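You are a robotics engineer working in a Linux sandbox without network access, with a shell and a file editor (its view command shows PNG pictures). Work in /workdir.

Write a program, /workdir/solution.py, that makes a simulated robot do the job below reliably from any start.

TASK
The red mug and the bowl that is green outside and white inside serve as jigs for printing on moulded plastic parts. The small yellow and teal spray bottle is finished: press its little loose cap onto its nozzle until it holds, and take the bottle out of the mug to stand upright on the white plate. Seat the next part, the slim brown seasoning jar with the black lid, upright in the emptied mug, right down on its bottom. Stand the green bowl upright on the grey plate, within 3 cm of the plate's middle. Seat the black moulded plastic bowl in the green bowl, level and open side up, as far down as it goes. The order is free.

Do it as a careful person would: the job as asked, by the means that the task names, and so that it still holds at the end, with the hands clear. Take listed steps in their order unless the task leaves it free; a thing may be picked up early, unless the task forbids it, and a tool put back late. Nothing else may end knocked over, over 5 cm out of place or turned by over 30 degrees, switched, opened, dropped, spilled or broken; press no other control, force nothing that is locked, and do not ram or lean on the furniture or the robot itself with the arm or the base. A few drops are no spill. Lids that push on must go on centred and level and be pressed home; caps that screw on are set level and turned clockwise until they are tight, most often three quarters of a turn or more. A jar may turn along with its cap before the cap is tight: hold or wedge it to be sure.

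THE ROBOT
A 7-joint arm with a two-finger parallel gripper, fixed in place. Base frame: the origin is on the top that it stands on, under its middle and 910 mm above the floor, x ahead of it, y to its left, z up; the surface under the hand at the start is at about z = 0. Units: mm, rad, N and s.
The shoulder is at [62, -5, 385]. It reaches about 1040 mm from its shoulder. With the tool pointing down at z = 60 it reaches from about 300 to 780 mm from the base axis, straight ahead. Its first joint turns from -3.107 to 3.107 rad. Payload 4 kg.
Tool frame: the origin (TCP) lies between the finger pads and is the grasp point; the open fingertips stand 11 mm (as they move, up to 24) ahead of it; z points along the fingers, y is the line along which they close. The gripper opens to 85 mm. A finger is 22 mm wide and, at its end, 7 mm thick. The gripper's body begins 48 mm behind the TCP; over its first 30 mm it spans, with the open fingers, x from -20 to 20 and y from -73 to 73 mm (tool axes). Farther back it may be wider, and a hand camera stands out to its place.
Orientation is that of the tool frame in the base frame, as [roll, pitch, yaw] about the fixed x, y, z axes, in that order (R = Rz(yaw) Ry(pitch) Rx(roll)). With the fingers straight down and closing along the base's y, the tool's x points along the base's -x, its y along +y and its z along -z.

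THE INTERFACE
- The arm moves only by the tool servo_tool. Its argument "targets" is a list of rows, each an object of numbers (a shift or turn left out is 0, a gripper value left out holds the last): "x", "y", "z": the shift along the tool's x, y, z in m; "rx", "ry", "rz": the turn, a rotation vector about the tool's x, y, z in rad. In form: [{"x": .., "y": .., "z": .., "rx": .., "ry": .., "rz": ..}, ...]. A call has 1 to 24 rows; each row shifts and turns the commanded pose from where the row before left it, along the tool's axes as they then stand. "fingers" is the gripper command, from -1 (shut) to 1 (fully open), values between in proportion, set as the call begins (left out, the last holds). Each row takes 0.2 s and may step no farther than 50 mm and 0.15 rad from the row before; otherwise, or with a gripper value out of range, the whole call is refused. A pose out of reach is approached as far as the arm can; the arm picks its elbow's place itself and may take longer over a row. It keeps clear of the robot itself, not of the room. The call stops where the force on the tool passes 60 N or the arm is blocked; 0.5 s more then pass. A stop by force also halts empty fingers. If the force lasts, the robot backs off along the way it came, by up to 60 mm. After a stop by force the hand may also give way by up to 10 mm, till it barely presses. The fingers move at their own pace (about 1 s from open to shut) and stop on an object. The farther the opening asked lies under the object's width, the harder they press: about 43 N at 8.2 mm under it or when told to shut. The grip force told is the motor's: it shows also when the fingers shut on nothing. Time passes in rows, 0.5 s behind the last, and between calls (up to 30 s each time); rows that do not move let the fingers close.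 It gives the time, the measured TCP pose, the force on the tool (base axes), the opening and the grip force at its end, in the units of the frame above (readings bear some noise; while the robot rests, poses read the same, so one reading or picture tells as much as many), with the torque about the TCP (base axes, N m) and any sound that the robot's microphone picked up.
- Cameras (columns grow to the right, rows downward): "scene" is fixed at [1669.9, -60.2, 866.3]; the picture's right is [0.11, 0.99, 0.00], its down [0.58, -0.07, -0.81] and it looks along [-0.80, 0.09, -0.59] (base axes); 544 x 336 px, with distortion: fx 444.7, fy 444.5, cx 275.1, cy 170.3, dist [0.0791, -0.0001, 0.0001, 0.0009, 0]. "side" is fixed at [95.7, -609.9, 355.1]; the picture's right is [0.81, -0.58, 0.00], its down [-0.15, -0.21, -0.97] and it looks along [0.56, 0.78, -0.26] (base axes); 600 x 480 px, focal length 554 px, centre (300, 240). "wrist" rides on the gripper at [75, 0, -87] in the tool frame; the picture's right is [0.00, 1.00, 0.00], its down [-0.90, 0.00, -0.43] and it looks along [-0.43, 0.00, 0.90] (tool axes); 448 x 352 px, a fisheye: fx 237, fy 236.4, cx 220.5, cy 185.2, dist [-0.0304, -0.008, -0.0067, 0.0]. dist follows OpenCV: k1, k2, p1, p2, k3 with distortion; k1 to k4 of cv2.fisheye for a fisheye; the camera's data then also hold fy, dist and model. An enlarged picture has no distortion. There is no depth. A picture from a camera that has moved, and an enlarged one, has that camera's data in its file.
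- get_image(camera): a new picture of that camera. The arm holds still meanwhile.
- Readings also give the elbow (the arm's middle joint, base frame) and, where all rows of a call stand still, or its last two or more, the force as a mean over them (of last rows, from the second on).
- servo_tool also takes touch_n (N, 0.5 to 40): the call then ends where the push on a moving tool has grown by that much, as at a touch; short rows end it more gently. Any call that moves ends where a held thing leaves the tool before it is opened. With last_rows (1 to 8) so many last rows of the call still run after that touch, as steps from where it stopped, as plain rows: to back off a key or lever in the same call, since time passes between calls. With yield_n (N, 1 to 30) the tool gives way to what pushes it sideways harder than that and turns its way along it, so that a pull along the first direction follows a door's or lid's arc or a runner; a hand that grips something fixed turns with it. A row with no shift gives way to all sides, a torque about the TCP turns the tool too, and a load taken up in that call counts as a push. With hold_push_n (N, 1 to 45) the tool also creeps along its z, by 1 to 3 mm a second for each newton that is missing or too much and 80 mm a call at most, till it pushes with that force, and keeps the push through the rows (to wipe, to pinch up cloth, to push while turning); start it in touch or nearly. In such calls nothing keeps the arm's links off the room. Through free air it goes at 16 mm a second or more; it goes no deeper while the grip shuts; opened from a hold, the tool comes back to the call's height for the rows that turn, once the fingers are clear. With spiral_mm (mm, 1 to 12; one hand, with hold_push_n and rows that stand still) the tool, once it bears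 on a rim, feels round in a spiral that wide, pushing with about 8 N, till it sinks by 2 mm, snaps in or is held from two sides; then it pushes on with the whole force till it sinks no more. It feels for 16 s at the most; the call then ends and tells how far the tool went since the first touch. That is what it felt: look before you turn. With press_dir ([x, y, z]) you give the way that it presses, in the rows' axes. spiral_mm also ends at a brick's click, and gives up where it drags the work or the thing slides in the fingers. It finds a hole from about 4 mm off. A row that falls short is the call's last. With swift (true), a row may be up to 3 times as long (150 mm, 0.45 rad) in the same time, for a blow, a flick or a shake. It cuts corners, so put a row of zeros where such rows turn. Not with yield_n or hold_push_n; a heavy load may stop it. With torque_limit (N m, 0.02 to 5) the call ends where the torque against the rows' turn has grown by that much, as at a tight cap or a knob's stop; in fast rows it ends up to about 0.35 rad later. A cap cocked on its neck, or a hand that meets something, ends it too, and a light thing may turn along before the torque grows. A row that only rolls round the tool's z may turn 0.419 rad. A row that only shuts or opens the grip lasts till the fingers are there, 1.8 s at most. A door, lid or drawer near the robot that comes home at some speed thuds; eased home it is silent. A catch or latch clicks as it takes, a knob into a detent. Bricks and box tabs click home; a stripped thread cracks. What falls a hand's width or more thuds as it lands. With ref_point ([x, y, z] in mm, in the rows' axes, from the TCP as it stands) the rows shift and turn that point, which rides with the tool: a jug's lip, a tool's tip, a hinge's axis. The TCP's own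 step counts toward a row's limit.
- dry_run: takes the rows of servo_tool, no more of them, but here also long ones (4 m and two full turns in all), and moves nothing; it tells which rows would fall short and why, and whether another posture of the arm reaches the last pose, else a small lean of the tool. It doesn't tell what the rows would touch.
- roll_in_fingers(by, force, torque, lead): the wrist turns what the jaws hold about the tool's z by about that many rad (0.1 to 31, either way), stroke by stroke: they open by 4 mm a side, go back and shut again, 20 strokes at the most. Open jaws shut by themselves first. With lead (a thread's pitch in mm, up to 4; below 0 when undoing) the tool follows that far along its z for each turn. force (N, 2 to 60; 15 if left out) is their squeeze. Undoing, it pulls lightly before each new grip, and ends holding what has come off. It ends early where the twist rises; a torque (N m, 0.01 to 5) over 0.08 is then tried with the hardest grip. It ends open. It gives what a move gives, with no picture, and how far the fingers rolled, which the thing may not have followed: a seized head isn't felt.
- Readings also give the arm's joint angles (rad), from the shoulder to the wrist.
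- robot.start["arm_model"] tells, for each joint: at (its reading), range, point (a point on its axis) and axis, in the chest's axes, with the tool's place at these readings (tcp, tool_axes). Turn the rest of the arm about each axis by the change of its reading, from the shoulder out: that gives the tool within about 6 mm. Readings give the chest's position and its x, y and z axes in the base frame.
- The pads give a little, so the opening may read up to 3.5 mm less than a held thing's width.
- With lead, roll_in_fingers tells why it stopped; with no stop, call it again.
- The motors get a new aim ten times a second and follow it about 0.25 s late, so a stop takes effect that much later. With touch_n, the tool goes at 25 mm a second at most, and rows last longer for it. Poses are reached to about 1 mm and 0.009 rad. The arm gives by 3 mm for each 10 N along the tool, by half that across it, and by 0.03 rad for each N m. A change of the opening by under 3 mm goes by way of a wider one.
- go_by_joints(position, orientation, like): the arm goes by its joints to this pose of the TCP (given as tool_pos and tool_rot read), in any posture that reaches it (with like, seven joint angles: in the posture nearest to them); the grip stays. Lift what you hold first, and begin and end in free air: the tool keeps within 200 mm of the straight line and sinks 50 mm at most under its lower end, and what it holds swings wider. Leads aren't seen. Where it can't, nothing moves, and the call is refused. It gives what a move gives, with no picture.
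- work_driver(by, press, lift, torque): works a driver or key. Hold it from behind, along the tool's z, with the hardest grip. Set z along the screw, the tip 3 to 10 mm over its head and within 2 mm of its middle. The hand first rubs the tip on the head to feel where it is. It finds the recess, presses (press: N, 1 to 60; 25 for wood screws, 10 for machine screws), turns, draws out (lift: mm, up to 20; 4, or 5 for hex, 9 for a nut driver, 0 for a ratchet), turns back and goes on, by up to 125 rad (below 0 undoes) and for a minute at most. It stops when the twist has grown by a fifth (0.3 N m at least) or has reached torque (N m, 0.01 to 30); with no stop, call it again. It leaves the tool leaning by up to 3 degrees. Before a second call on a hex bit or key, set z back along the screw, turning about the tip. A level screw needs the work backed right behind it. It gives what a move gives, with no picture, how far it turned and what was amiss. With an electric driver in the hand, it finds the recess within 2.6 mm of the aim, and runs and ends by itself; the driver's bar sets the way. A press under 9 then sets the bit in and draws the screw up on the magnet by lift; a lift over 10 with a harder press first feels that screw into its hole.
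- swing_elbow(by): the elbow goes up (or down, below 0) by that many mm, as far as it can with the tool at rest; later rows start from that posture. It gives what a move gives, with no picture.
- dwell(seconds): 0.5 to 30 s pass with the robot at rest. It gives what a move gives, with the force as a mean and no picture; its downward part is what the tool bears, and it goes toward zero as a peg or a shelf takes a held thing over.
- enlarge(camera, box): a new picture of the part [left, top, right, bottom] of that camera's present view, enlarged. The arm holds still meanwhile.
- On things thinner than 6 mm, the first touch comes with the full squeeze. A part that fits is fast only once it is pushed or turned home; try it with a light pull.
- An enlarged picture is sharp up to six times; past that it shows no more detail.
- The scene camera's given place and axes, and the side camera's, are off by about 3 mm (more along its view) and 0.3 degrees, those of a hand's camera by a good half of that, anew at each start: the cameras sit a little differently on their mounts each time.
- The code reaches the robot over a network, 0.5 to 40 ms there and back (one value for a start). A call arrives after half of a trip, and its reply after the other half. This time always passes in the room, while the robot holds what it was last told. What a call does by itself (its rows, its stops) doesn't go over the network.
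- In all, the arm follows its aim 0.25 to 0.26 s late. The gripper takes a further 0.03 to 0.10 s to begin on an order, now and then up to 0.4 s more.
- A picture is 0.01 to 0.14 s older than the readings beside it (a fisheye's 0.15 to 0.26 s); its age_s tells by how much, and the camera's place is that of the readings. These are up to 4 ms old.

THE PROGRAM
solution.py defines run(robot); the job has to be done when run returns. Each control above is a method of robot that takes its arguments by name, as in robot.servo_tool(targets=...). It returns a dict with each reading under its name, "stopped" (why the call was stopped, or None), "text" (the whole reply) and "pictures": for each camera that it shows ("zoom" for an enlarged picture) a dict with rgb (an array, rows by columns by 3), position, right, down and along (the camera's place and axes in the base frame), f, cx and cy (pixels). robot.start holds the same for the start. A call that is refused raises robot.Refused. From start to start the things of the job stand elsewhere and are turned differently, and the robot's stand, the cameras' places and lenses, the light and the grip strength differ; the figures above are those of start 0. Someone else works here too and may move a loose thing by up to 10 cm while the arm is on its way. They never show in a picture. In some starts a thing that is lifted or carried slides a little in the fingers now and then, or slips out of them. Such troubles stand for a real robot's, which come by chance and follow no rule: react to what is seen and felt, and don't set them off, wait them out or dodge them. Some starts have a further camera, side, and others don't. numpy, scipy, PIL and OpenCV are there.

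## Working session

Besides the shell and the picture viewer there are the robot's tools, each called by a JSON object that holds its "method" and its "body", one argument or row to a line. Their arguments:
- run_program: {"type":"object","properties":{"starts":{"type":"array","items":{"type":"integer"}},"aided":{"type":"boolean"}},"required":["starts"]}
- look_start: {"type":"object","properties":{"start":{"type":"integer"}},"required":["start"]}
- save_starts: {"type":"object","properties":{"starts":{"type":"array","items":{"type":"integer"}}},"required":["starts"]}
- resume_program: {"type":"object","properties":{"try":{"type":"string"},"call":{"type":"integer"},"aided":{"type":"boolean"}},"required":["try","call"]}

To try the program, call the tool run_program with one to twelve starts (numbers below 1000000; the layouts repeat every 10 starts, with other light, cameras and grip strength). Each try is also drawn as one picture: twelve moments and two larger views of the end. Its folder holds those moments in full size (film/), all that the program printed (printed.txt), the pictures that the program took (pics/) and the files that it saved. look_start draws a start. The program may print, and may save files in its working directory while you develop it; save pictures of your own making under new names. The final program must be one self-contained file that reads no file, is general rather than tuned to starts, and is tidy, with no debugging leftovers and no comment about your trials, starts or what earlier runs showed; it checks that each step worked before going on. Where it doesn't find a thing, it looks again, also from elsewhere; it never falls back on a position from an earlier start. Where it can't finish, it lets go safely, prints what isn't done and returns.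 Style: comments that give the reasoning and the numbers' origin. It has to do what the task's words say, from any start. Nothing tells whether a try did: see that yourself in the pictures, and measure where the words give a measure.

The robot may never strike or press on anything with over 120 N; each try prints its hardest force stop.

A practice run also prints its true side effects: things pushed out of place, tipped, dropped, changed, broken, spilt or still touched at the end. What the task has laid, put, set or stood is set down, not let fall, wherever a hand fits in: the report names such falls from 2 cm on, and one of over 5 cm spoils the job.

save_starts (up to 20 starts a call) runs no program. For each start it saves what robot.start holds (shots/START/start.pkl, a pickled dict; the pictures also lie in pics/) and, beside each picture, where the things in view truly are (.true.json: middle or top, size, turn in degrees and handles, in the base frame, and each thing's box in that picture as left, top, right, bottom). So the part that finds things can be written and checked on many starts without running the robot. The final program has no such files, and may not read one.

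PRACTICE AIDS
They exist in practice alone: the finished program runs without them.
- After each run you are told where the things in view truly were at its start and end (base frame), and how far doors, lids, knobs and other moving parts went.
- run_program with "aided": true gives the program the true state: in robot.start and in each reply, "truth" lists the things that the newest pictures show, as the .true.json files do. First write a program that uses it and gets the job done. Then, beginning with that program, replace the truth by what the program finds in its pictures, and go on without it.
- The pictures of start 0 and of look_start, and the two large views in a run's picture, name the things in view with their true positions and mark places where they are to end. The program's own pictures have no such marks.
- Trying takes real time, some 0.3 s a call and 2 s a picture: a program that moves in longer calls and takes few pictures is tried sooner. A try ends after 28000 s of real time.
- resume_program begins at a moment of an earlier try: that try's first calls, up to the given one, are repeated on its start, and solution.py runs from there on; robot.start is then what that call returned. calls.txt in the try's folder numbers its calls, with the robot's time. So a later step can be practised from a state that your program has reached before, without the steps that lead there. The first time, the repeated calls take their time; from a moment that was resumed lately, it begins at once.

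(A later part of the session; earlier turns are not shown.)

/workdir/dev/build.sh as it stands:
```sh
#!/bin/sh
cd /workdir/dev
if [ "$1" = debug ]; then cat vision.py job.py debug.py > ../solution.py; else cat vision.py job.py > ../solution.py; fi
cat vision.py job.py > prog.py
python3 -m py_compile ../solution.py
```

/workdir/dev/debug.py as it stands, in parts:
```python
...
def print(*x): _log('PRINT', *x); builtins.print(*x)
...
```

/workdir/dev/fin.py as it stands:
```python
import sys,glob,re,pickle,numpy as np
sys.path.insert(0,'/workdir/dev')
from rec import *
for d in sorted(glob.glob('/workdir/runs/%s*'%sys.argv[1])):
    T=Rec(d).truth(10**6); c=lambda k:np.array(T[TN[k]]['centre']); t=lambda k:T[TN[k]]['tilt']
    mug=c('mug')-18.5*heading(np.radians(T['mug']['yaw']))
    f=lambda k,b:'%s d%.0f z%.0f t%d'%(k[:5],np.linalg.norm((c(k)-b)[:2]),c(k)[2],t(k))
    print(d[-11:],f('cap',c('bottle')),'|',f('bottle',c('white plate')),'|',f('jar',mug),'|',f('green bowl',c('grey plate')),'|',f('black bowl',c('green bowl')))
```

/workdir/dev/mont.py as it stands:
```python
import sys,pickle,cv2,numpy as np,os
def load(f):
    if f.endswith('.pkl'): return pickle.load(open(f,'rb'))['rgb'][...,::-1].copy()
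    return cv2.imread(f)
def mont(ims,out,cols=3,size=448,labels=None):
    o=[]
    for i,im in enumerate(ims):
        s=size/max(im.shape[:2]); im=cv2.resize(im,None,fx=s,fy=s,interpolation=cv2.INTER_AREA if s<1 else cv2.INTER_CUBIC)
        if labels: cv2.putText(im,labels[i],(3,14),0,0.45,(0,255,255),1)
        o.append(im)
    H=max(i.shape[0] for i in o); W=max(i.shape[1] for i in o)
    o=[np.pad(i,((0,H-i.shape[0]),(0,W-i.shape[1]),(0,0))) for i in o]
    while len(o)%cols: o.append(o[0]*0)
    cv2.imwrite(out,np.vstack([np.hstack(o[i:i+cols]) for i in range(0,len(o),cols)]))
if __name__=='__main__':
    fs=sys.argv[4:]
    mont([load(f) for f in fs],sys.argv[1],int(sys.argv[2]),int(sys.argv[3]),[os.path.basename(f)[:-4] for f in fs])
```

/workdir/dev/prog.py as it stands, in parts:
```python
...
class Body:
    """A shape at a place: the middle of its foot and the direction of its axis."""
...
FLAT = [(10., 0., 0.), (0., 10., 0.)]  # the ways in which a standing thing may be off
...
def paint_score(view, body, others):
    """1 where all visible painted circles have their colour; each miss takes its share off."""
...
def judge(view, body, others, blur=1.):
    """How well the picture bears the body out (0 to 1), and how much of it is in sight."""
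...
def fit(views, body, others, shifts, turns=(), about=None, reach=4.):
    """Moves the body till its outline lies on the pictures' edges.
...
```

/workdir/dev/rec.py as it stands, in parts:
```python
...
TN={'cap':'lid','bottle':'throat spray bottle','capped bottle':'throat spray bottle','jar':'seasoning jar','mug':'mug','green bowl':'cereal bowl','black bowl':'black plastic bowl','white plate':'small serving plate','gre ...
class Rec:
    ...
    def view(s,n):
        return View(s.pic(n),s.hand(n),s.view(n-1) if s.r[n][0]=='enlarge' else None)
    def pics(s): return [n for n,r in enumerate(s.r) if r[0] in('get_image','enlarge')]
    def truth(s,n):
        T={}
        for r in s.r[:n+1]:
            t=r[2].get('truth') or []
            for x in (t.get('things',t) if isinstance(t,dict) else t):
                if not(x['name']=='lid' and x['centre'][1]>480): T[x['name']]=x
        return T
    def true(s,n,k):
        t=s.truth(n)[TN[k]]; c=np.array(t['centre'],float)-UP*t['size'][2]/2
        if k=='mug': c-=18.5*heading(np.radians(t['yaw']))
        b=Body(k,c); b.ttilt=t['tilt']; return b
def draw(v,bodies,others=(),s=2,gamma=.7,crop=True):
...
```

{"method": "run_program", "body": {
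  "starts": [170,171,172,173,174,175,176,177,178,179],
  "aided": true
}}

```text
start 170: the program ran to its end; ended at 356 s after 278 calls; force stops 0; side effects: none; picture: runs/038_start170/film.png
truly, at the start (base frame, mm): throat spray bottle middle [680.0, -70.0, 83.0], turned 0.0 degrees; small serving plate middle [464.0, -74.0, 13.0], turned 4.0 degrees; seasoning jar middle [582.0, 88.0, 63.0], turned 87.0 degrees; mug middle [680.0, -88.0, 48.0], turned -90.0 degrees; cereal bowl middle [850.0, 150.0, 34.0], turned 0.0 degrees; side plate middle [840.0, -40.0, 10.0], turned 0.0 degrees; black plastic bowl middle [712.0, 257.0, 30.0], turned 0.0 degrees; seasoning jar flip lid middle [582.0, 88.0, 130.0], turned to -0.0 degrees (shut 0.0, open 150.0)
truly, at the end (base frame, mm): throat spray bottle middle [465.0, -74.0, 82.0], turned 0.0 degrees; small serving plate middle [464.0, -74.0, 13.0], turned 4.0 degrees; seasoning jar middle [683.0, -70.0, 70.0], turned 68.0 degrees; mug middle [680.0, -88.0, 48.0], turned -90.0 degrees; cereal bowl middle [838.0, -38.0, 40.0], turned -50.0 degrees; side plate middle [840.0, -40.0, 10.0], turned 0.0 degrees; black plastic bowl middle [837.0, -38.0, 64.0], turned -39.0 degrees; lid middle [465.0, -74.0, 166.0], turned -119.0 degrees; seasoning jar flip lid middle [683.0, -70.0, 137.0], turned to -0.0 degrees (shut 0.0, open 150.0); spinach leaf middle [340.0, 263.0, 8.0], turned 90.0 degrees; clear salad tub middle [310.0, 267.0, 43.0], turned 95.0 degrees; bag of shredded cheese middle [494.0, 388.0, 54.0]; spinach leaf middle [278.0, 196.0, 9.0], turned 21.0 degrees; crumpled clear bag middle [628.0, 387.0, 41.0]
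truly, parts that move: seasoning jar flip lid turns from 0 (shut) to 150 (open) degrees: -0 at the start, -0 to 0.1 on the way, -0 at the end; salt canister spout turns from 0 (shut) to 60 (open) degrees: -0 at the start, -0 to -0 on the way, -0 at the end; egg carton lid turns from 0 (shut) to 165 (open) degrees: 6.9 at the start, 6.9 to 6.9 on the way, 6.9 at the end
Trouble: x
Trouble: x

start 171: the program ran to its end; ended at 588 s after 490 calls; force stops 0; side effects: none; picture: runs/038_start171/film.png
truly, at the start (base frame, mm): throat spray bottle middle [680.0, -20.0, 83.0], turned 0.0 degrees; small serving plate middle [499.0, -11.0, 13.0], turned -99.0 degrees; seasoning jar middle [528.0, 200.0, 63.0], turned -132.0 degrees; mug middle [680.0, -38.0, 48.0], turned -90.0 degrees; cereal bowl middle [850.0, 200.0, 34.0], turned 0.0 degrees; side plate middle [840.0, 10.0, 10.0], turned 0.0 degrees; black plastic bowl middle [712.0, 307.0, 30.0], turned 0.0 degrees; seasoning jar flip lid middle [528.0, 200.0, 130.0], turned to -0.0 degrees (shut 0.0, open 150.0); clear salad tub middle [310.0, 317.0, 43.0], turned 95.0 degrees; spinach leaf middle [278.0, 246.0, 9.0], turned 21.0 degrees; spinach leaf middle [340.0, 313.0, 8.0], turned 90.0 degrees
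truly, at the end (base frame, mm): throat spray bottle middle [499.0, -11.0, 82.0], turned 0.0 degrees; small serving plate middle [499.0, -11.0, 13.0], turned -99.0 degrees; seasoning jar middle [683.0, -23.0, 70.0], turned 118.0 degrees; mug middle [680.0, -38.0, 48.0], turned -90.0 degrees; cereal bowl middle [826.0, 17.0, 40.0], turned -53.0 degrees; side plate middle [840.0, 10.0, 10.0], turned 0.0 degrees; black plastic bowl middle [826.0, 17.0, 64.0], turned -69.0 degrees; lid middle [499.0, -11.0, 166.0], turned -78.0 degrees; seasoning jar flip lid middle [683.0, -23.0, 137.0], turned to -0.0 degrees (shut 0.0, open 150.0); spinach leaf middle [278.0, 246.0, 9.0], turned 21.0 degrees; spinach leaf middle [340.0, 313.0, 8.0], turned 90.0 degrees; clear salad tub middle [310.0, 317.0, 43.0], turned 95.0 degrees
truly, parts that move: seasoning jar flip lid turns from 0 (shut) to 150 (open) degrees: -0 at the start, -0 to -0 on the way, -0 at the end; salt canister spout turns from 0 (shut) to 60 (open) degrees: -0 at the start, -0 to -0 on the way, -0 at the end; egg carton lid turns from 0 (shut) to 165 (open) degrees: 6.9 at the start, 6.9 to 6.9 on the way, 6.9 at the end
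Trouble: x
Trouble: x
Trouble: no sound grip on the black bowl
Trouble: the thing left the fingers

start 172: the program ran to its end; ended at 425 s after 318 calls; force stops 1, the hardest at 85 N; side effects: none; picture: runs/038_start172/film.png
truly, at the start (base frame, mm): throat spray bottle middle [730.0, -20.0, 83.0], turned 0.0 degrees; small serving plate middle [335.0, -17.0, 13.0], turned -172.0 degrees; seasoning jar middle [604.0, 231.0, 63.0], turned -104.0 degrees; mug middle [730.0, -38.0, 48.0], turned -90.0 degrees; cereal bowl middle [900.0, 200.0, 34.0], turned 0.0 degrees; side plate middle [890.0, 10.0, 10.0], turned 0.0 degrees; black plastic bowl middle [762.0, 307.0, 30.0], turned 0.0 degrees; seasoning jar flip lid middle [604.0, 231.0, 130.0], turned to -0.0 degrees (shut 0.0, open 150.0); lid middle [720.0, 100.0, 16.0], turned 0.0 degrees; spinach leaf middle [328.0, 246.0, 9.0], turned 21.0 degrees; clear salad tub middle [360.0, 317.0, 43.0], turned 95.0 degrees; spinach leaf middle [390.0, 313.0, 8.0], turned 90.0 degrees
truly, at the end (base frame, mm): throat spray bottle middle [335.0, -16.0, 82.0], turned 0.0 degrees; small serving plate middle [335.0, -17.0, 13.0], turned -171.0 degrees; seasoning jar middle [730.0, -19.0, 70.0], turned -133.0 degrees; mug middle [730.0, -38.0, 48.0], turned -90.0 degrees; cereal bowl middle [892.0, 15.0, 40.0], turned -49.0 degrees; side plate middle [890.0, 10.0, 10.0], turned 0.0 degrees; black plastic bowl middle [893.0, 15.0, 64.0], turned -56.0 degrees; lid middle [335.0, -16.0, 166.0], turned -79.0 degrees; seasoning jar flip lid middle [730.0, -19.0, 137.0], turned to -0.0 degrees (shut 0.0, open 150.0); spinach leaf middle [328.0, 246.0, 9.0], turned 21.0 degrees
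truly, parts that move: seasoning jar flip lid turns from 0 (shut) to 150 (open) degrees: -0 at the start, -0 to -0 on the way, -0 at the end; salt canister spout turns from 0 (shut) to 60 (open) degrees: -0 at the start, -0 to -0 on the way, -0 at the end; egg carton lid turns from 0 (shut) to 165 (open) degrees: 6.9 at the start, 6.9 to 6.9 on the way, 6.9 at the end
Trouble: x
Trouble: x
Trouble: the arm stopped: stopped in row 1: the force on the tool passed its limit at 85 N (the readings are from after the stop); the commanded pose is now the measured one

start 173: the program ran to its end; ended at 385 s after 315 calls; force stops 0; side effects: none; picture: runs/038_start173/film.png
truly, at the start (base frame, mm): throat spray bottle middle [680.0, -70.0, 83.0], turned 0.0 degrees; small serving plate middle [475.0, -20.0, 13.0], turned -91.0 degrees; seasoning jar middle [542.0, 189.0, 63.0], turned -143.0 degrees; mug middle [680.0, -88.0, 48.0], turned -90.0 degrees; cereal bowl middle [850.0, 150.0, 34.0], turned 0.0 degrees; side plate middle [849.0, -79.0, 10.0], turned 90.0 degrees; black plastic bowl middle [712.0, 257.0, 30.0], turned 0.0 degrees; seasoning jar flip lid middle [542.0, 189.0, 130.0], turned to -0.0 degrees (shut 0.0, open 150.0); bag of shredded cheese middle [494.0, 388.0, 54.0]; clear salad tub middle [310.0, 267.0, 43.0], turned 95.0 degrees; spinach leaf middle [340.0, 263.0, 8.0], turned 90.0 degrees; crumpled clear bag middle [628.0, 387.0, 41.0]; spinach leaf middle [288.0, 348.0, 9.0], turned 160.0 degrees; spinach leaf middle [278.0, 196.0, 9.0], turned 21.0 degrees; short pepper oil bottle middle [319.0, 556.0, 126.0], turned 50.0 degrees; wide herb oil bottle middle [439.0, 609.0, 129.0], turned 50.0 degrees
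truly, at the end (base frame, mm): throat spray bottle middle [476.0, -20.0, 82.0], turned 10.0 degrees; small serving plate middle [475.0, -20.0, 13.0], turned -91.0 degrees; seasoning jar middle [680.0, -68.0, 70.0], turned 97.0 degrees; mug middle [680.0, -88.0, 48.0], turned -90.0 degrees; cereal bowl middle [847.0, -74.0, 40.0], turned -59.0 degrees; side plate middle [849.0, -79.0, 10.0], turned 90.0 degrees; black plastic bowl middle [847.0, -75.0, 64.0], turned -64.0 degrees; lid middle [476.0, -20.0, 166.0], turned -79.0 degrees; seasoning jar flip lid middle [680.0, -68.0, 137.0], turned to -0.0 degrees (shut 0.0, open 150.0); spinach leaf middle [340.0, 263.0, 8.0], turned 90.0 degrees; clear salad tub middle [310.0, 267.0, 43.0], turned 95.0 degrees; spinach leaf middle [278.0, 196.0, 9.0], turned 21.0 degrees; bag of shredded cheese middle [494.0, 388.0, 54.0]; crumpled clear bag middle [628.0, 387.0, 41.0]
truly, parts that move: seasoning jar flip lid turns from 0 (shut) to 150 (open) degrees: -0 at the start, -0 to -0 on the way, -0 at the end; salt canister spout turns from 0 (shut) to 60 (open) degrees: -0 at the start, -0 to -0 on the way, -0 at the end; egg carton lid turns from 0 (shut) to 165 (open) degrees: 6.9 at the start, 6.9 to 6.9 on the way, 6.9 at the end
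Trouble: x
Trouble: x

start 174: the program ran to its end; ended at 462 s after 357 calls; force stops 0; side effects: none; picture: runs/038_start174/film.png
truly, at the start (base frame, mm): throat spray bottle middle [630.0, -20.0, 83.0], turned 0.0 degrees; small serving plate middle [452.0, -18.0, 13.0], turned -180.0 degrees; seasoning jar middle [500.0, 175.0, 63.0], turned -167.0 degrees; mug middle [630.0, -38.0, 48.0], turned -90.0 degrees; cereal bowl middle [800.0, 200.0, 34.0], turned 0.0 degrees; side plate middle [790.0, 10.0, 10.0], turned 0.0 degrees; black plastic bowl middle [662.0, 307.0, 30.0], turned 0.0 degrees; clear salad tub middle [260.0, 317.0, 43.0], turned 95.0 degrees; short pepper oil bottle middle [269.0, 606.0, 126.0], turned 50.0 degrees; spinach leaf middle [290.0, 313.0, 8.0], turned 90.0 degrees; spinach leaf middle [238.0, 398.0, 9.0], turned 160.0 degrees; bag of shredded cheese middle [444.0, 438.0, 54.0]; seasoning jar flip lid middle [500.0, 175.0, 130.0], turned to -0.0 degrees (shut 0.0, open 150.0); spinach leaf middle [228.0, 246.0, 9.0], turned 21.0 degrees; tall pepper oil bottle middle [254.0, 686.0, 173.0], turned 50.0 degrees; wide herb oil bottle middle [389.0, 659.0, 129.0], turned 50.0 degrees
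truly, at the end (base frame, mm): throat spray bottle middle [453.0, -16.0, 82.0], turned 0.0 degrees; small serving plate middle [452.0, -18.0, 13.0], turned -180.0 degrees; seasoning jar middle [630.0, -20.0, 70.0], turned 78.0 degrees; mug middle [630.0, -38.0, 48.0], turned -90.0 degrees; cereal bowl middle [792.0, 10.0, 40.0], turned -44.0 degrees; side plate middle [790.0, 10.0, 10.0], turned 0.0 degrees; black plastic bowl middle [793.0, 10.0, 64.0], turned -74.0 degrees; lid middle [453.0, -16.0, 166.0], turned -79.0 degrees; seasoning jar flip lid middle [630.0, -20.0, 137.0], turned to -0.0 degrees (shut 0.0, open 150.0); salt canister spout middle [830.0, 329.0, 137.0], turned to -0.0 degrees (shut 0.0, open 60.0)
truly, parts that move: seasoning jar flip lid turns from 0 (shut) to 150 (open) degrees: -0 at the start, -0 to 0.1 on the way, -0 at the end; salt canister spout turns from 0 (shut) to 60 (open) degrees: -0 at the start, -0 to -0 on the way, -0 at the end; egg carton lid turns from 0 (shut) to 165 (open) degrees: 6.9 at the start, 6.9 to 6.9 on the way, 6.9 at the end
Trouble: x
Trouble: the thing left the fingers
Trouble: x
Trouble: the hand cannot get at the jar
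Trouble: the hand cannot get at the jar
Trouble: the hand cannot get at the jar

start 175: the program ran to its end; ended at 348 s after 268 calls; force stops 0; side effects: none; picture: runs/038_start175/film.png
truly, at the start (base frame, mm): throat spray bottle middle [680.0, -20.0, 83.0], turned 0.0 degrees; small serving plate middle [409.0, 10.0, 13.0], turned 73.0 degrees; seasoning jar middle [503.0, 263.0, 63.0], turned -59.0 degrees; mug middle [680.0, -38.0, 48.0], turned -90.0 degrees; cereal bowl middle [850.0, 200.0, 34.0], turned 0.0 degrees; side plate middle [840.0, 10.0, 10.0], turned 0.0 degrees; black plastic bowl middle [712.0, 307.0, 30.0], turned 0.0 degrees; seasoning jar flip lid middle [503.0, 263.0, 130.0], turned to -0.0 degrees (shut 0.0, open 150.0); clear salad tub middle [310.0, 317.0, 43.0], turned 95.0 degrees; spinach leaf middle [340.0, 313.0, 8.0], turned 90.0 degrees; spinach leaf middle [288.0, 398.0, 9.0], turned 160.0 degrees; spinach leaf middle [278.0, 246.0, 9.0], turned 21.0 degrees; bag of shredded cheese middle [494.0, 438.0, 54.0]; short pepper oil bottle middle [319.0, 606.0, 126.0], turned 50.0 degrees; tall pepper oil bottle middle [304.0, 686.0, 173.0], turned 50.0 degrees; wide herb oil bottle middle [439.0, 659.0, 129.0], turned 50.0 degrees
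truly, at the end (base frame, mm): throat spray bottle middle [410.0, 11.0, 82.0], turned 0.0 degrees; small serving plate middle [409.0, 10.0, 13.0], turned 73.0 degrees; seasoning jar middle [683.0, -20.0, 70.0], turned -87.0 degrees; mug middle [680.0, -38.0, 48.0], turned -90.0 degrees; cereal bowl middle [842.0, 8.0, 40.0], turned -52.0 degrees; side plate middle [840.0, 10.0, 10.0], turned 0.0 degrees; black plastic bowl middle [842.0, 8.0, 64.0], turned -62.0 degrees; lid middle [410.0, 11.0, 166.0], turned -78.0 degrees; seasoning jar flip lid middle [683.0, -20.0, 137.0], turned to 0.0 degrees (shut 0.0, open 150.0); spinach leaf middle [278.0, 246.0, 9.0], turned 21.0 degrees
truly, parts that move: seasoning jar flip lid turns from 0 (shut) to 150 (open) degrees: -0 at the start, -0 to -0 on the way, 0 at the end; salt canister spout turns from 0 (shut) to 60 (open) degrees: -0 at the start, -0 to -0 on the way, -0 at the end; egg carton lid turns from 0 (shut) to 165 (open) degrees: 6.9 at the start, 6.9 to 6.9 on the way, 6.9 at the end
Trouble: x
Trouble: x

start 176: the program ran to its end; ended at 387 s after 294 calls; force stops 0; side effects: none; picture: runs/038_start176/film.png
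truly, at the start (base frame, mm): throat spray bottle middle [730.0, -20.0, 83.0], turned 0.0 degrees; small serving plate middle [361.0, 8.0, 13.0], turned -170.0 degrees; seasoning jar middle [542.0, 266.0, 63.0], turned -110.0 degrees; mug middle [730.0, -38.0, 48.0], turned -90.0 degrees; cereal bowl middle [900.0, 200.0, 34.0], turned 0.0 degrees; side plate middle [890.0, 10.0, 10.0], turned 0.0 degrees; black plastic bowl middle [716.0, 263.0, 30.0], turned 89.0 degrees; clear salad tub middle [360.0, 317.0, 43.0], turned 95.0 degrees; spinach leaf middle [338.0, 398.0, 9.0], turned 160.0 degrees; spinach leaf middle [328.0, 246.0, 9.0], turned 21.0 degrees; spinach leaf middle [390.0, 313.0, 8.0], turned 90.0 degrees; seasoning jar flip lid middle [542.0, 266.0, 130.0], turned to -0.0 degrees (shut 0.0, open 150.0); short pepper oil bottle middle [369.0, 606.0, 126.0], turned 50.0 degrees; bag of shredded cheese middle [544.0, 438.0, 54.0]; tall pepper oil bottle middle [354.0, 686.0, 173.0], turned 50.0 degrees
truly, at the end (base frame, mm): throat spray bottle middle [361.0, 7.0, 82.0], turned 0.0 degrees; small serving plate middle [361.0, 8.0, 13.0], turned -170.0 degrees; seasoning jar middle [727.0, -19.0, 70.0], turned -110.0 degrees; mug middle [730.0, -39.0, 48.0], turned -91.0 degrees; cereal bowl middle [869.0, 18.0, 40.0], turned -59.0 degrees; side plate middle [890.0, 10.0, 10.0], turned 0.0 degrees; black plastic bowl middle [869.0, 18.0, 64.0], turned 25.0 degrees; lid middle [361.0, 7.0, 166.0], turned -79.0 degrees; seasoning jar flip lid middle [726.0, -19.0, 137.0], turned to 0.0 degrees (shut 0.0, open 150.0); spinach leaf middle [328.0, 246.0, 9.0], turned 21.0 degrees
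truly, parts that move: seasoning jar flip lid turns from 0 (shut) to 150 (open) degrees: -0 at the start, -0 to -0 on the way, 0 at the end; salt canister spout turns from 0 (shut) to 60 (open) degrees: -0 at the start, -0 to -0 on the way, -0 at the end
Trouble: x
Trouble: x

start 177: the program ran to its end; ended at 413 s after 338 calls; force stops 0; side effects: none; picture: runs/038_start177/film.png
truly, at the start (base frame, mm): throat spray bottle middle [680.0, -20.0, 83.0], turned 0.0 degrees; small serving plate middle [442.0, 39.0, 13.0], turned 92.0 degrees; seasoning jar middle [536.0, 235.0, 63.0], turned -150.0 degrees; mug middle [680.0, -38.0, 48.0], turned -90.0 degrees; cereal bowl middle [850.0, 200.0, 34.0], turned 0.0 degrees; side plate middle [840.0, 10.0, 10.0], turned 0.0 degrees; black plastic bowl middle [712.0, 307.0, 30.0], turned 0.0 degrees; seasoning jar flip lid middle [536.0, 235.0, 130.0], turned to -0.0 degrees (shut 0.0, open 150.0); lid middle [670.0, 100.0, 16.0], turned 0.0 degrees
truly, at the end (base frame, mm): throat spray bottle middle [443.0, 39.0, 82.0], turned 10.0 degrees; small serving plate middle [442.0, 39.0, 13.0], turned 92.0 degrees; seasoning jar middle [683.0, -19.0, 70.0], turned -88.0 degrees; mug middle [680.0, -38.0, 48.0], turned -90.0 degrees; cereal bowl middle [838.0, 9.0, 40.0], turned -62.0 degrees; side plate middle [840.0, 10.0, 10.0], turned 0.0 degrees; black plastic bowl middle [838.0, 10.0, 64.0], turned -62.0 degrees; lid middle [443.0, 39.0, 166.0], turned -70.0 degrees; seasoning jar flip lid middle [683.0, -19.0, 137.0], turned to 0.0 degrees (shut 0.0, open 150.0); spinach leaf middle [278.0, 246.0, 9.0], turned 21.0 degrees; spinach leaf middle [340.0, 313.0, 8.0], turned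 90.0 degrees; clear salad tub middle [310.0, 317.0, 43.0], turned 95.0 degrees
truly, parts that move: seasoning jar flip lid turns from 0 (shut) to 150 (open) degrees: -0 at the start, -0 to -0 on the way, 0 at the end; salt canister spout turns from 0 (shut) to 60 (open) degrees: -0 at the start, -0 to -0 on the way, -0 at the end; egg carton lid turns from 0 (shut) to 165 (open) degrees: 6.9 at the start, 6.9 to 6.9 on the way, 6.9 at the end
Trouble: the thing left the fingers
Trouble: x
Trouble: the thing left the fingers
Trouble: x

start 178: the program ran to its end; ended at 335 s after 268 calls; force stops 0; side effects: none; picture: runs/038_start178/film.png
truly, at the start (base frame, mm): throat spray bottle middle [680.0, -20.0, 83.0], turned 0.0 degrees; small serving plate middle [510.0, 10.0, 13.0], turned 0.0 degrees; seasoning jar middle [531.0, 176.0, 63.0], turned 128.0 degrees; mug middle [680.0, -38.0, 48.0], turned -90.0 degrees; cereal bowl middle [850.0, 200.0, 34.0], turned 0.0 degrees; side plate middle [840.0, 10.0, 10.0], turned 0.0 degrees; black plastic bowl middle [712.0, 307.0, 30.0], turned 0.0 degrees; seasoning jar flip lid middle [531.0, 176.0, 130.0], turned to -0.0 degrees (shut 0.0, open 150.0); lid middle [670.0, 100.0, 16.0], turned 0.0 degrees
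truly, at the end (base frame, mm): throat spray bottle middle [510.0, 10.0, 82.0], turned 1.0 degrees; small serving plate middle [510.0, 10.0, 13.0], turned 0.0 degrees; seasoning jar middle [678.0, -20.0, 70.0], turned 108.0 degrees; mug middle [680.0, -38.0, 48.0], turned -90.0 degrees; cereal bowl middle [840.0, 13.0, 40.0], turned -49.0 degrees; side plate middle [840.0, 10.0, 10.0], turned 0.0 degrees; black plastic bowl middle [840.0, 13.0, 64.0], turned -54.0 degrees; lid middle [510.0, 10.0, 166.0], turned -78.0 degrees; seasoning jar flip lid middle [679.0, -19.0, 137.0], turned to 0.0 degrees (shut 0.0, open 150.0); spinach leaf middle [278.0, 246.0, 9.0], turned 21.0 degrees; spinach leaf middle [340.0, 313.0, 8.0], turned 90.0 degrees; clear salad tub middle [310.0, 317.0, 43.0], turned 95.0 degrees
truly, parts that move: seasoning jar flip lid turns from 0 (shut) to 150 (open) degrees: -0 at the start, -0 to -0 on the way, 0 at the end; salt canister spout turns from 0 (shut) to 60 (open) degrees: -0 at the start, -0 to -0 on the way, -0 at the end; egg carton lid turns from 0 (shut) to 165 (open) degrees: 6.9 at the start, 6.9 to 6.9 on the way, 6.9 at the end
Trouble: x
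Trouble: x

start 179: the program ran to its end; ended at 371 s after 294 calls; force stops 0; side effects: none; picture: runs/038_start179/film.png
truly, at the start (base frame, mm): throat spray bottle middle [730.0, -20.0, 83.0], turned 0.0 degrees; small serving plate middle [494.0, 1.0, 13.0], turned -177.0 degrees; seasoning jar middle [544.0, 177.0, 63.0], turned 126.0 degrees; mug middle [730.0, -38.0, 48.0], turned -90.0 degrees; cereal bowl middle [900.0, 200.0, 34.0], turned 0.0 degrees; side plate middle [890.0, 10.0, 10.0], turned 0.0 degrees; black plastic bowl middle [719.0, 253.0, 30.0], turned 4.0 degrees; seasoning jar flip lid middle [544.0, 177.0, 130.0], turned to -0.0 degrees (shut 0.0, open 150.0); spinach leaf middle [328.0, 246.0, 9.0], turned 21.0 degrees; clear salad tub middle [360.0, 317.0, 43.0], turned 95.0 degrees; spinach leaf middle [390.0, 313.0, 8.0], turned 90.0 degrees; lid middle [720.0, 100.0, 16.0], turned 0.0 degrees
truly, at the end (base frame, mm): throat spray bottle middle [495.0, 0.0, 82.0], turned 0.0 degrees; small serving plate middle [494.0, 1.0, 13.0], turned -176.0 degrees; seasoning jar middle [730.0, -18.0, 70.0], turned 107.0 degrees; mug middle [730.0, -38.0, 48.0], turned -90.0 degrees; cereal bowl middle [891.0, 13.0, 40.0], turned -61.0 degrees; side plate middle [890.0, 10.0, 10.0], turned 0.0 degrees; black plastic bowl middle [891.0, 13.0, 64.0], turned -62.0 degrees; lid middle [495.0, 0.0, 166.0], turned -79.0 degrees; seasoning jar flip lid middle [730.0, -18.0, 137.0], turned to 0.0 degrees (shut 0.0, open 150.0); spinach leaf middle [328.0, 246.0, 9.0], turned 21.0 degrees; clear salad tub middle [360.0, 317.0, 43.0], turned 95.0 degrees; spinach leaf middle [390.0, 313.0, 8.0], turned 90.0 degrees
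truly, parts that move: seasoning jar flip lid turns from 0 (shut) to 150 (open) degrees: -0 at the start, -0 to 0.1 on the way, 0 at the end; salt canister spout turns from 0 (shut) to 60 (open) degrees: -0 at the start, -0 to -0 on the way, -0 at the end; egg carton lid turns from 0 (shut) to 165 (open) degrees: 6.9 at the start, 6.9 to 6.9 on the way, 6.9 at the end
Trouble: x
Trouble: x
```

```bash
cd /workdir; sh dev/build.sh; python3 dev/fin.py 038; echo; f=runs/038_start172/log.txt; n=$(grep -n "force on the tool" $f | head -1 | cut -d: -f1); sed -n "$((n-22)),$((n+6))p" $f | sed 's/  */ /g' | cut -c1-230
```

```text
38_start170 cap d0 z166 t0 | bottl d1 z82 t0 | jar d3 z70 t0 | green d3 z40 t0 | black d1 z64 t1
38_start171 cap d0 z166 t0 | bottl d0 z82 t0 | jar d5 z70 t0 | green d16 z40 t0 | black d0 z64 t1
38_start172 cap d0 z166 t0 | bottl d1 z82 t0 | jar d0 z70 t0 | green d5 z40 t0 | black d1 z64 t2
38_start173 cap d0 z166 t0 | bottl d1 z82 t0 | jar d2 z70 t0 | green d5 z40 t0 | black d1 z64 t2
38_start174 cap d0 z166 t0 | bottl d2 z82 t0 | jar d0 z70 t0 | green d2 z40 t0 | black d1 z64 t1
38_start175 cap d0 z166 t0 | bottl d1 z82 t0 | jar d3 z70 t0 | green d3 z40 t0 | black d0 z64 t0
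38_start176 cap d0 z166 t0 | bottl d1 z82 t0 | jar d4 z70 t0 | green d22 z40 t0 | black d0 z64 t1
38_start177 cap d0 z166 t0 | bottl d1 z82 t0 | jar d3 z70 t0 | green d2 z40 t0 | black d1 z64 t2
38_start178 cap d0 z166 t0 | bottl d0 z82 t0 | jar d2 z70 t0 | green d3 z40 t0 | black d0 z64 t1
38_start179 cap d0 z166 t0 | bottl d1 z82 t0 | jar d2 z70 t0 | green d3 z40 t0 | black d0 z64 t1

 12 recognise 'jar' -> <jar [601. 234.1 0. ] tilt 0.0 sc 0.66 ERR [-3. 3.1 0. ] ttilt 0>
 12 measure <cap [721.6 103.2 0. ] tilt 0.0 sc 0.91 ERR [1.6 3.2 0. ] ttilt 0> -> <cap [718. 102.4 0. ] tilt 0.0 sc 0.89 ERR [-2. 2.4 0. ] ttilt 0>
 12 recognise 'cap' -> <cap [718. 102.4 0. ] tilt 0.0 sc 0.89 ERR [-2. 2.4 0. ] ttilt 0>
 13 . servo 5 [717.9 101.1 67.3] F [-0.1, 0.3, 0.6] T [0.01, 0.01, 0.0] w 50.5 
 16 measure <cap [718. 102.4 0. ] tilt 0.0 sc 0.89 ERR [-2. 2.4 0. ] ttilt 0> -> <cap [719. 101.1 0. ] tilt 0.0 sc 0.85 ERR [-1. 1.1 0. ] ttilt 0>
 16 recognise 'cap' -> <cap [719. 101.1 0. ] tilt 0.0 sc 0.85 ERR [-1. 1.1 0. ] ttilt 0>
 17 . servo 1 [719.9 102.2 67.2] F [0.7, 0.2, -0.1] T [0.03, -0.03, 0.02] w 50.5 
 18 . servo 7 {'touch_n': 6} [720.3 101.1 32.5] F [-0.2, 0.7, -0.1] T [0.02, -0.02, 0.04] w 50.5 
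 20 measure <cap [719. 101.1 0. ] tilt 0.0 sc 0.85 ERR [-1. 1.1 0. ] ttilt 0> -> <cap [719. 100.9 0. ] tilt 0.0 sc 0.84 ERR [-1. 0.9 0. ] ttilt 0>
 21 . servo 1 [718.5 100.6 34.1] F [0.3, 0.0, -0.5] T [-0.01, -0.02, -0.02] w 50.5 
 22 . servo 1 [718.8 101.8 32.9] F [1.3, -0.3, 0.0] T [0.01, 0.06, 0.01] w 50.5 
 22 approach -> True
 23 . servo 1 {'fingers': -1.0} [718.1 101.2 32.6] F [-0.7, 0.7, 1.1] T [-0.01, -0.01, -0.01] w 24.1 
 26 true_up_camera -> <cap [718. 100.9 -0. ] tilt 0.0 sc 0.00 ERR [-0. 0.9 -0. ] ttilt 0> mount [-1.7 0.9 2.4] inhand [-0.4 0. 32.6]
 26 bring_over 'bottle' np.float64(35.0)
 27 . servo 6 [717.9 104. 216.2] F [0.3, -0.6, -0.3] T [0.0, 0.01, 0.0] w 24.1 
 28 . servo 13 [733.4 -20.6 224.7] F [0.4, -0.4, -0.5] T [0.02, -0.01, 0.0] w 24.1 
 31 measure_held -> <cap [733.3 -20.4 192.1] tilt 0.1 sc 0.00 ERR [0.3 0.6 0.1] ttilt 0> hs 0.68 inhand [-0.2 -0.3 32.6] axis [ 0.1 -0.1]
 31 measure <bottle [731.3 -18.5 7. ] tilt 0.0 sc 0.66 ERR [1.3 1.5 0. ] ttilt 0> -> <bottle [730. -19.3 7. ] tilt 0.0 sc 0.84 ERR [-0. 0.7 0. ] ttilt 0>
 31 recognise 'bottle' -> <bottle [730. -19.3 7. ] tilt 0.0 sc 0.84 ERR [-0. 0.7 0. ] ttilt 0>
 31 feel_onto_nozzle np.float64(0.25)
 32 . servo 1 [731.1 -18.8 195.8] F [-0.3, -1.1, -0.5] T [-0.02, 0.01, 0.01] w 24.1 
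 33 . servo 21 {'touch_n': 3} [729.9 -19.2 191.5] F [0.6, -0.6, 0.1] T [0.01, 0.0, -0.02] w 24.1 stopped in row 8: the force on the tool changed by as much a 
 34 . servo 1 [729.2 -19.4 197.4] F [0.7, -0.2, -0.9] T [-0.01, 0.03, 0.01] w 24.1 
 35 . servo 21 {'touch_n': 3} [730.4 -20.5 191.5] F [0.1, -0.2, 0.1] T [0.0, 0.0, -0.02] w 24.1 stopped in row 9: the force on the tool changed by as much a 
 36 . servo 1 [730.6 -19.4 196.1] F [0.2, 0.5, 0.7] T [-0.01, -0.01, 0.02] w 24.1 
 37 . servo 21 {'touch_n': 3} [729.5 -19.2 191.6] F [0.1, 0.0, 0.7] T [0.0, 0.02, 0.0] w 24.1 stopped in row 8: the force on the tool changed by as much a 
 38 . servo 1 [729.7 -20.1 197.3] F [-0.1, 0.7, -0.7] T [0.02, -0.01, 0.02] w 24.1 
 39 . servo 21 {'touch_n': 3} [730.3 -19. 191.5] F [0.1, 0.5, 0.6] T [-0.02, 0.0, -0.01] w 24.1 stopped in row 9: the force on the tool changed by as much a 
```

```bash
cd /workdir; grep -n "'jar'\|'mug'\|PRINT\|<jar" runs/038_start174/log.txt | sed 's/  */ /g' | awk -F: '$1>200' | cut -c1-200 | tail -42
```

```text
405:289 PRINT Trouble: x
407:289 survey ['white plate', 'grey plate', 'green bowl', 'black bowl', 'mug', 'capped bottle', 'jar']
420:295 recognise 'mug' -> <mug [632.8 -18.1 0. ] tilt 0.0 sc 0.84 ERR [ 2.8 1.4 -0.5] ttilt 0>
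424:295 measure <jar [630.5 -18.6 7. ] tilt 0.0 sc 0.48 ERR [0.5 1.4 0. ] ttilt 0> -> <jar [632.4 -18.3 7. ] tilt 0.0 sc 0.36 ERR [2.4 1.7 0. ] ttilt 0>
425:295 search 'jar' array([632.4, -18.4, 7. ]) np.float64(125.0) -> <jar [768.2 -28.9 0. ] tilt 0.0 sc 0.49 ERR [138.2 -8.9 -7. ] ttilt 0>
426:295 recognise 'jar' -> <jar [768.2 -28.9 0. ] tilt 0.0 sc 0.49 ERR [138.2 -8.9 -7. ] ttilt 0>
428:295 transfer 'jar' 'mug'
429:295 pick <jar [632.8 -18.1 7. ] tilt 0.0 sc 0.00 ERR [2.8 1.9 0. ] ttilt 0>
433:295 PRINT Trouble: the hand cannot get at the jar
435:295 survey ['white plate', 'grey plate', 'green bowl', 'black bowl', 'mug', 'capped bottle', 'jar']
448:301 search 'mug' array([632.3, -18.2, 0. ]) np.float64(125.0) -> <mug [632.3 -18.2 0. ] tilt 0.0 sc 0.65 ERR [ 2.3 1.3 -0.5] ttilt 0>
449:301 recognise 'mug' -> <mug [632.3 -18.2 0. ] tilt 0.0 sc 0.65 ERR [ 2.3 1.3 -0.5] ttilt 0>
453:301 measure <jar [768.2 -28.9 0. ] tilt 0.0 sc 0.49 ERR [138.2 -8.9 -7. ] ttilt 0> -> <jar [767.2 -29.1 0. ] tilt 0.0 sc 0.51 ERR [137.2 -9.1 -7. ] ttilt 0>
454:301 search 'jar' array([767.2, -29.1, 0. ]) np.float64(125.0) -> <jar [772.1 -27.5 0. ] tilt 0.0 sc 0.53 ERR [142.1 -7.5 -7. ] ttilt 0>
455:301 recognise 'jar' -> <jar [767.2 -29.1 0. ] tilt 0.0 sc 0.51 ERR [137.2 -9.1 -7. ] ttilt 0>
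457:301 transfer 'jar' 'mug'
458:301 pick <jar [632.3 -18.2 7. ] tilt 0.0 sc 0.00 ERR [2.3 1.8 0. ] ttilt 0>
462:301 PRINT Trouble: the hand cannot get at the jar
464:301 survey ['white plate', 'grey plate', 'green bowl', 'black bowl', 'mug', 'capped bottle', 'jar']
477:307 search 'mug' array([632.6, -17.5, 0. ]) np.float64(125.0) -> <mug [632.7 -17.5 0. ] tilt 0.0 sc 0.68 ERR [ 2.7 2. -0.5] ttilt 0>
478:307 recognise 'mug' -> <mug [632.7 -17.5 0. ] tilt 0.0 sc 0.68 ERR [ 2.7 2. -0.5] ttilt 0>
482:307 measure <jar [767.2 -29.1 0. ] tilt 0.0 sc 0.51 ERR [137.2 -9.1 -7. ] ttilt 0> -> <jar [767.3 -29.2 0. ] tilt 0.0 sc 0.51 ERR [137.3 -9.2 -7. ] ttilt 0>
483:307 search 'jar' array([767.3, -29.2, 0. ]) np.float64(125.0) -> <jar [767.1 -29.3 0. ] tilt 0.0 sc 0.51 ERR [137.1 -9.3 -7. ] ttilt 0>
484:307 recognise 'jar' -> <jar [767.3 -29.2 0. ] tilt 0.0 sc 0.51 ERR [137.3 -9.2 -7. ] ttilt 0>
486:307 transfer 'jar' 'mug'
487:307 pick <jar [632.7 -17.5 7. ] tilt 0.0 sc 0.00 ERR [2.7 2.5 0. ] ttilt 0>
491:307 PRINT Trouble: the hand cannot get at the jar
493:307 survey ['white plate', 'grey plate', 'green bowl', 'black bowl', 'mug', 'capped bottle', 'jar']
506:313 search 'mug' array([632.8, -17.9, 0. ]) np.float64(125.0) -> <mug [632.7 -17.8 0. ] tilt 0.0 sc 0.66 ERR [ 2.7 1.7 -0.5] ttilt 0>
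507:313 recognise 'mug' -> <mug [632.8 -17.9 0. ] tilt 0.0 sc 0.66 ERR [ 2.8 1.6 -0.5] ttilt 0>
511:313 measure <jar [767.3 -29.2 0. ] tilt 0.0 sc 0.51 ERR [137.3 -9.2 -7. ] ttilt 0> -> <jar [767.3 -29.2 0. ] tilt 0.0 sc 0.49 ERR [137.3 -9.2 -7. ] ttilt 0>
512:313 search 'jar' array([767.3, -29.2, 0. ]) np.float64(125.0) -> <jar [767.3 -29.2 0. ] tilt 0.0 sc 0.49 ERR [137.3 -9.2 -7. ] ttilt 0>
513:313 recognise 'jar' -> <jar [767.3 -29.2 0. ] tilt 0.0 sc 0.49 ERR [137.3 -9.2 -7. ] ttilt 0>
539:334 recognise 'mug' -> <mug [631.8 -17.2 0. ] tilt 0.0 sc 0.84 ERR [ 1.8 2.3 -0.5] ttilt 0>
560:350 survey ['white plate', 'grey plate', 'green bowl', 'black bowl', 'mug', 'capped bottle', 'jar']
575:357 search 'mug' array([632.4, -18.7, 0. ]) np.float64(125.0) -> <mug [632.4 -18.7 0. ] tilt 0.0 sc 0.66 ERR [ 2.4 0.8 -0.5] ttilt 0>
576:357 recognise 'mug' -> <mug [632.4 -18.7 0. ] tilt 0.0 sc 0.66 ERR [ 2.4 0.8 -0.5] ttilt 0>
580:357 measure <jar [767.3 -29.2 0. ] tilt 0.0 sc 0.49 ERR [137.3 -9.2 -7. ] ttilt 0> -> <jar [760.5 -21.5 0. ] tilt 0.0 sc 0.13 ERR [130.5 -1.5 -7. ] ttilt 0>
581:357 search 'jar' array([760.5, -21.5, 0. ]) np.float64(125.0) -> None
582:357 recognise 'jar' -> None
583:357 search 'jar' np.float64(460.0) -> <jar [623.1 -6. 7. ] tilt 0.0 sc 0.50 ERR [-6.9 14. 0. ] ttilt 0>
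585:357 END cpu 105 [('cap', (array([453., -16., 166.]), 16.0, 0)), ('bottle', (array([453., -16., 82.]), 76.0, 0)), ('capped bottle', (array([453., -16., 82.]), 76.0, 0)), ('jar', (array([630., -20.,
```

```bash
cd /workdir; f=runs/038_start172/log.txt; n=$(grep -n "passed its" $f | head -1 | cut -d: -f1); sed -n "$((n-14)),$((n+5))p" $f | sed 's/  */ /g' | cut -c1-210; cd dev; cat > tp9.py <<'E'
from rec import *
ims=[]
R=Rec('/workdir/runs/038_start174'); P=R.pics()
for last in (295,357):
    i=max(k for k,n in enumerate(P) if n<=last); ns=P[i-1:i+1]
    V=[R.view(n) for n in ns]; n=ns[1]; T=R.truth(n)
    th={k:R.true(n,k) for k in ('white plate','grey plate','green bowl','black bowl','mug','jar','capped bottle') if TN[k] in T}
    oth=[b for k,b in th.items() if k!='jar']
    t=fit(V,th['jar'],oth,FLAT,reach=7.); print(t.foot,t.score,[np.round(judge(v,t,oth),2) for v in V],[paint_score(v,t,oth) for v in V])
    for v in V:
        ims.append(cv2.resize(draw(v,[t,Body('jar',(768,-29,0))],oth,s=3,crop=False),(672,528)))
cv2.imwrite('sheet.png',np.vstack([np.hstack(ims[i:i+2]) for i in range(0,len(ims),2)]))
E
python3 tp9.py
```

```text
232 plan_grip <black bowl [865.9 9.7 52.2] tilt 30.3 sc 0.80 ERR [ 2.8 1.6 -2.3] ttilt 30> <black bowl [891.1 10.9 34.5] tilt 0.0 sc 0.00 ERR [ 13.1 1.9 -16. ] ttilt 30> None -> (array([-0.8, 0.6, 0. ]), -1, 1.
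232 approach 'black bowl'
233 . servo 13 [822.6 28.9 215.9] F [1.0, -0.8, 0.2] T [-0.04, 0.01, 0.0] w 30.2 
234 . servo 1 {'fingers': -0.29} [822.6 28.9 215.9] F [-0.3, -0.8, -0.2] T [0.01, 0.04, -0.01] w 30.2 
236 measure <black bowl [865.9 9.7 52.2] tilt 30.3 sc 0.80 ERR [ 2.8 1.6 -2.3] ttilt 30> -> <black bowl [864.6 9.7 53.1] tilt 30.0 sc 0.88 ERR [ 1.4 1.7 -1.3] ttilt 30>
236 recognise 'black bowl' -> <black bowl [864.6 9.7 53.1] tilt 30.0 sc 0.88 ERR [ 1.4 1.7 -1.3] ttilt 30>
237 . servo 2 [829.2 38.7 156.2] F [1.2, -0.1, -0.9] T [-0.01, 0.03, -0.01] w 30.2 
239 measure <black bowl [864.6 9.7 53.1] tilt 30.0 sc 0.88 ERR [ 1.4 1.7 -1.3] ttilt 30> -> <black bowl [871.9 12.3 34.5] tilt 0.0 sc 0.59 ERR [ -6.1 3.3 -16. ] ttilt 30>
239 search 'black bowl' array([871.9, 12.3, 34.5]) np.float64(125.0) -> None
239 recognise 'black bowl' -> <black bowl [871.9 12.3 34.5] tilt 0.0 sc 0.59 ERR [ -6.1 3.3 -16. ] ttilt 30>
240 !!! MOVED black plastic bowl [878.0, 9.0, 80.0] [890.0, 10.0, 64.0] 1
240 . servo 5 [802. 33.7 136.1] F [1.2, 0.2, 20.5] T [-1.34, 1.51, 0.03] w 30.2 
241 . servo 1 [802.7 33.4 133.6] F [3.5, 1.3, 35.8] T [-2.33, 2.76, 0.08] w 30.2 
242 !!! MOVED seasoning jar [731.0, -23.0, 71.0] [732.0, -18.0, 70.0] 1
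242 . servo 1 [807.2 22. 135.7] F [0.6, -7.7, 7.0] T [-0.11, 0.45, 0.48] w 30.2 stopped in row 1: the force on the tool passed its limit at 
242 approach RAISES Trouble('the arm stopped: stopped in row 1: the force on the tool passed its limit at 85 N (the readings are from after the stop); the commanded pose is now the measured one')
242 pick RAISES Trouble('the arm stopped: stopped in row 1: the force on the tool passed its limit at 85 N (the readings are from after the stop); the commanded pose is now the measured one')
242 transfer RAISES Trouble('the arm stopped: stopped in row 1: the force on the tool passed its limit at 85 N (the readings are from after the stop); the commanded pose is now the measured one')
242 PRINT Trouble: the arm stopped: stopped in row 1: the force on the tool passed its limit at 85 N (the readings are from after the stop); the commanded pose is now the measured one
242 take_stock
[631.  -17.6   7. ] 0.3522446966914821 [array([0., 0.]), array([0.3, 0.5])] [1.0, 1.0]
[630.3 -18.2   7. ] 0.4453992648961831 [array([0., 0.]), array([0.5, 0.5])] [1.0, 1.0]
```

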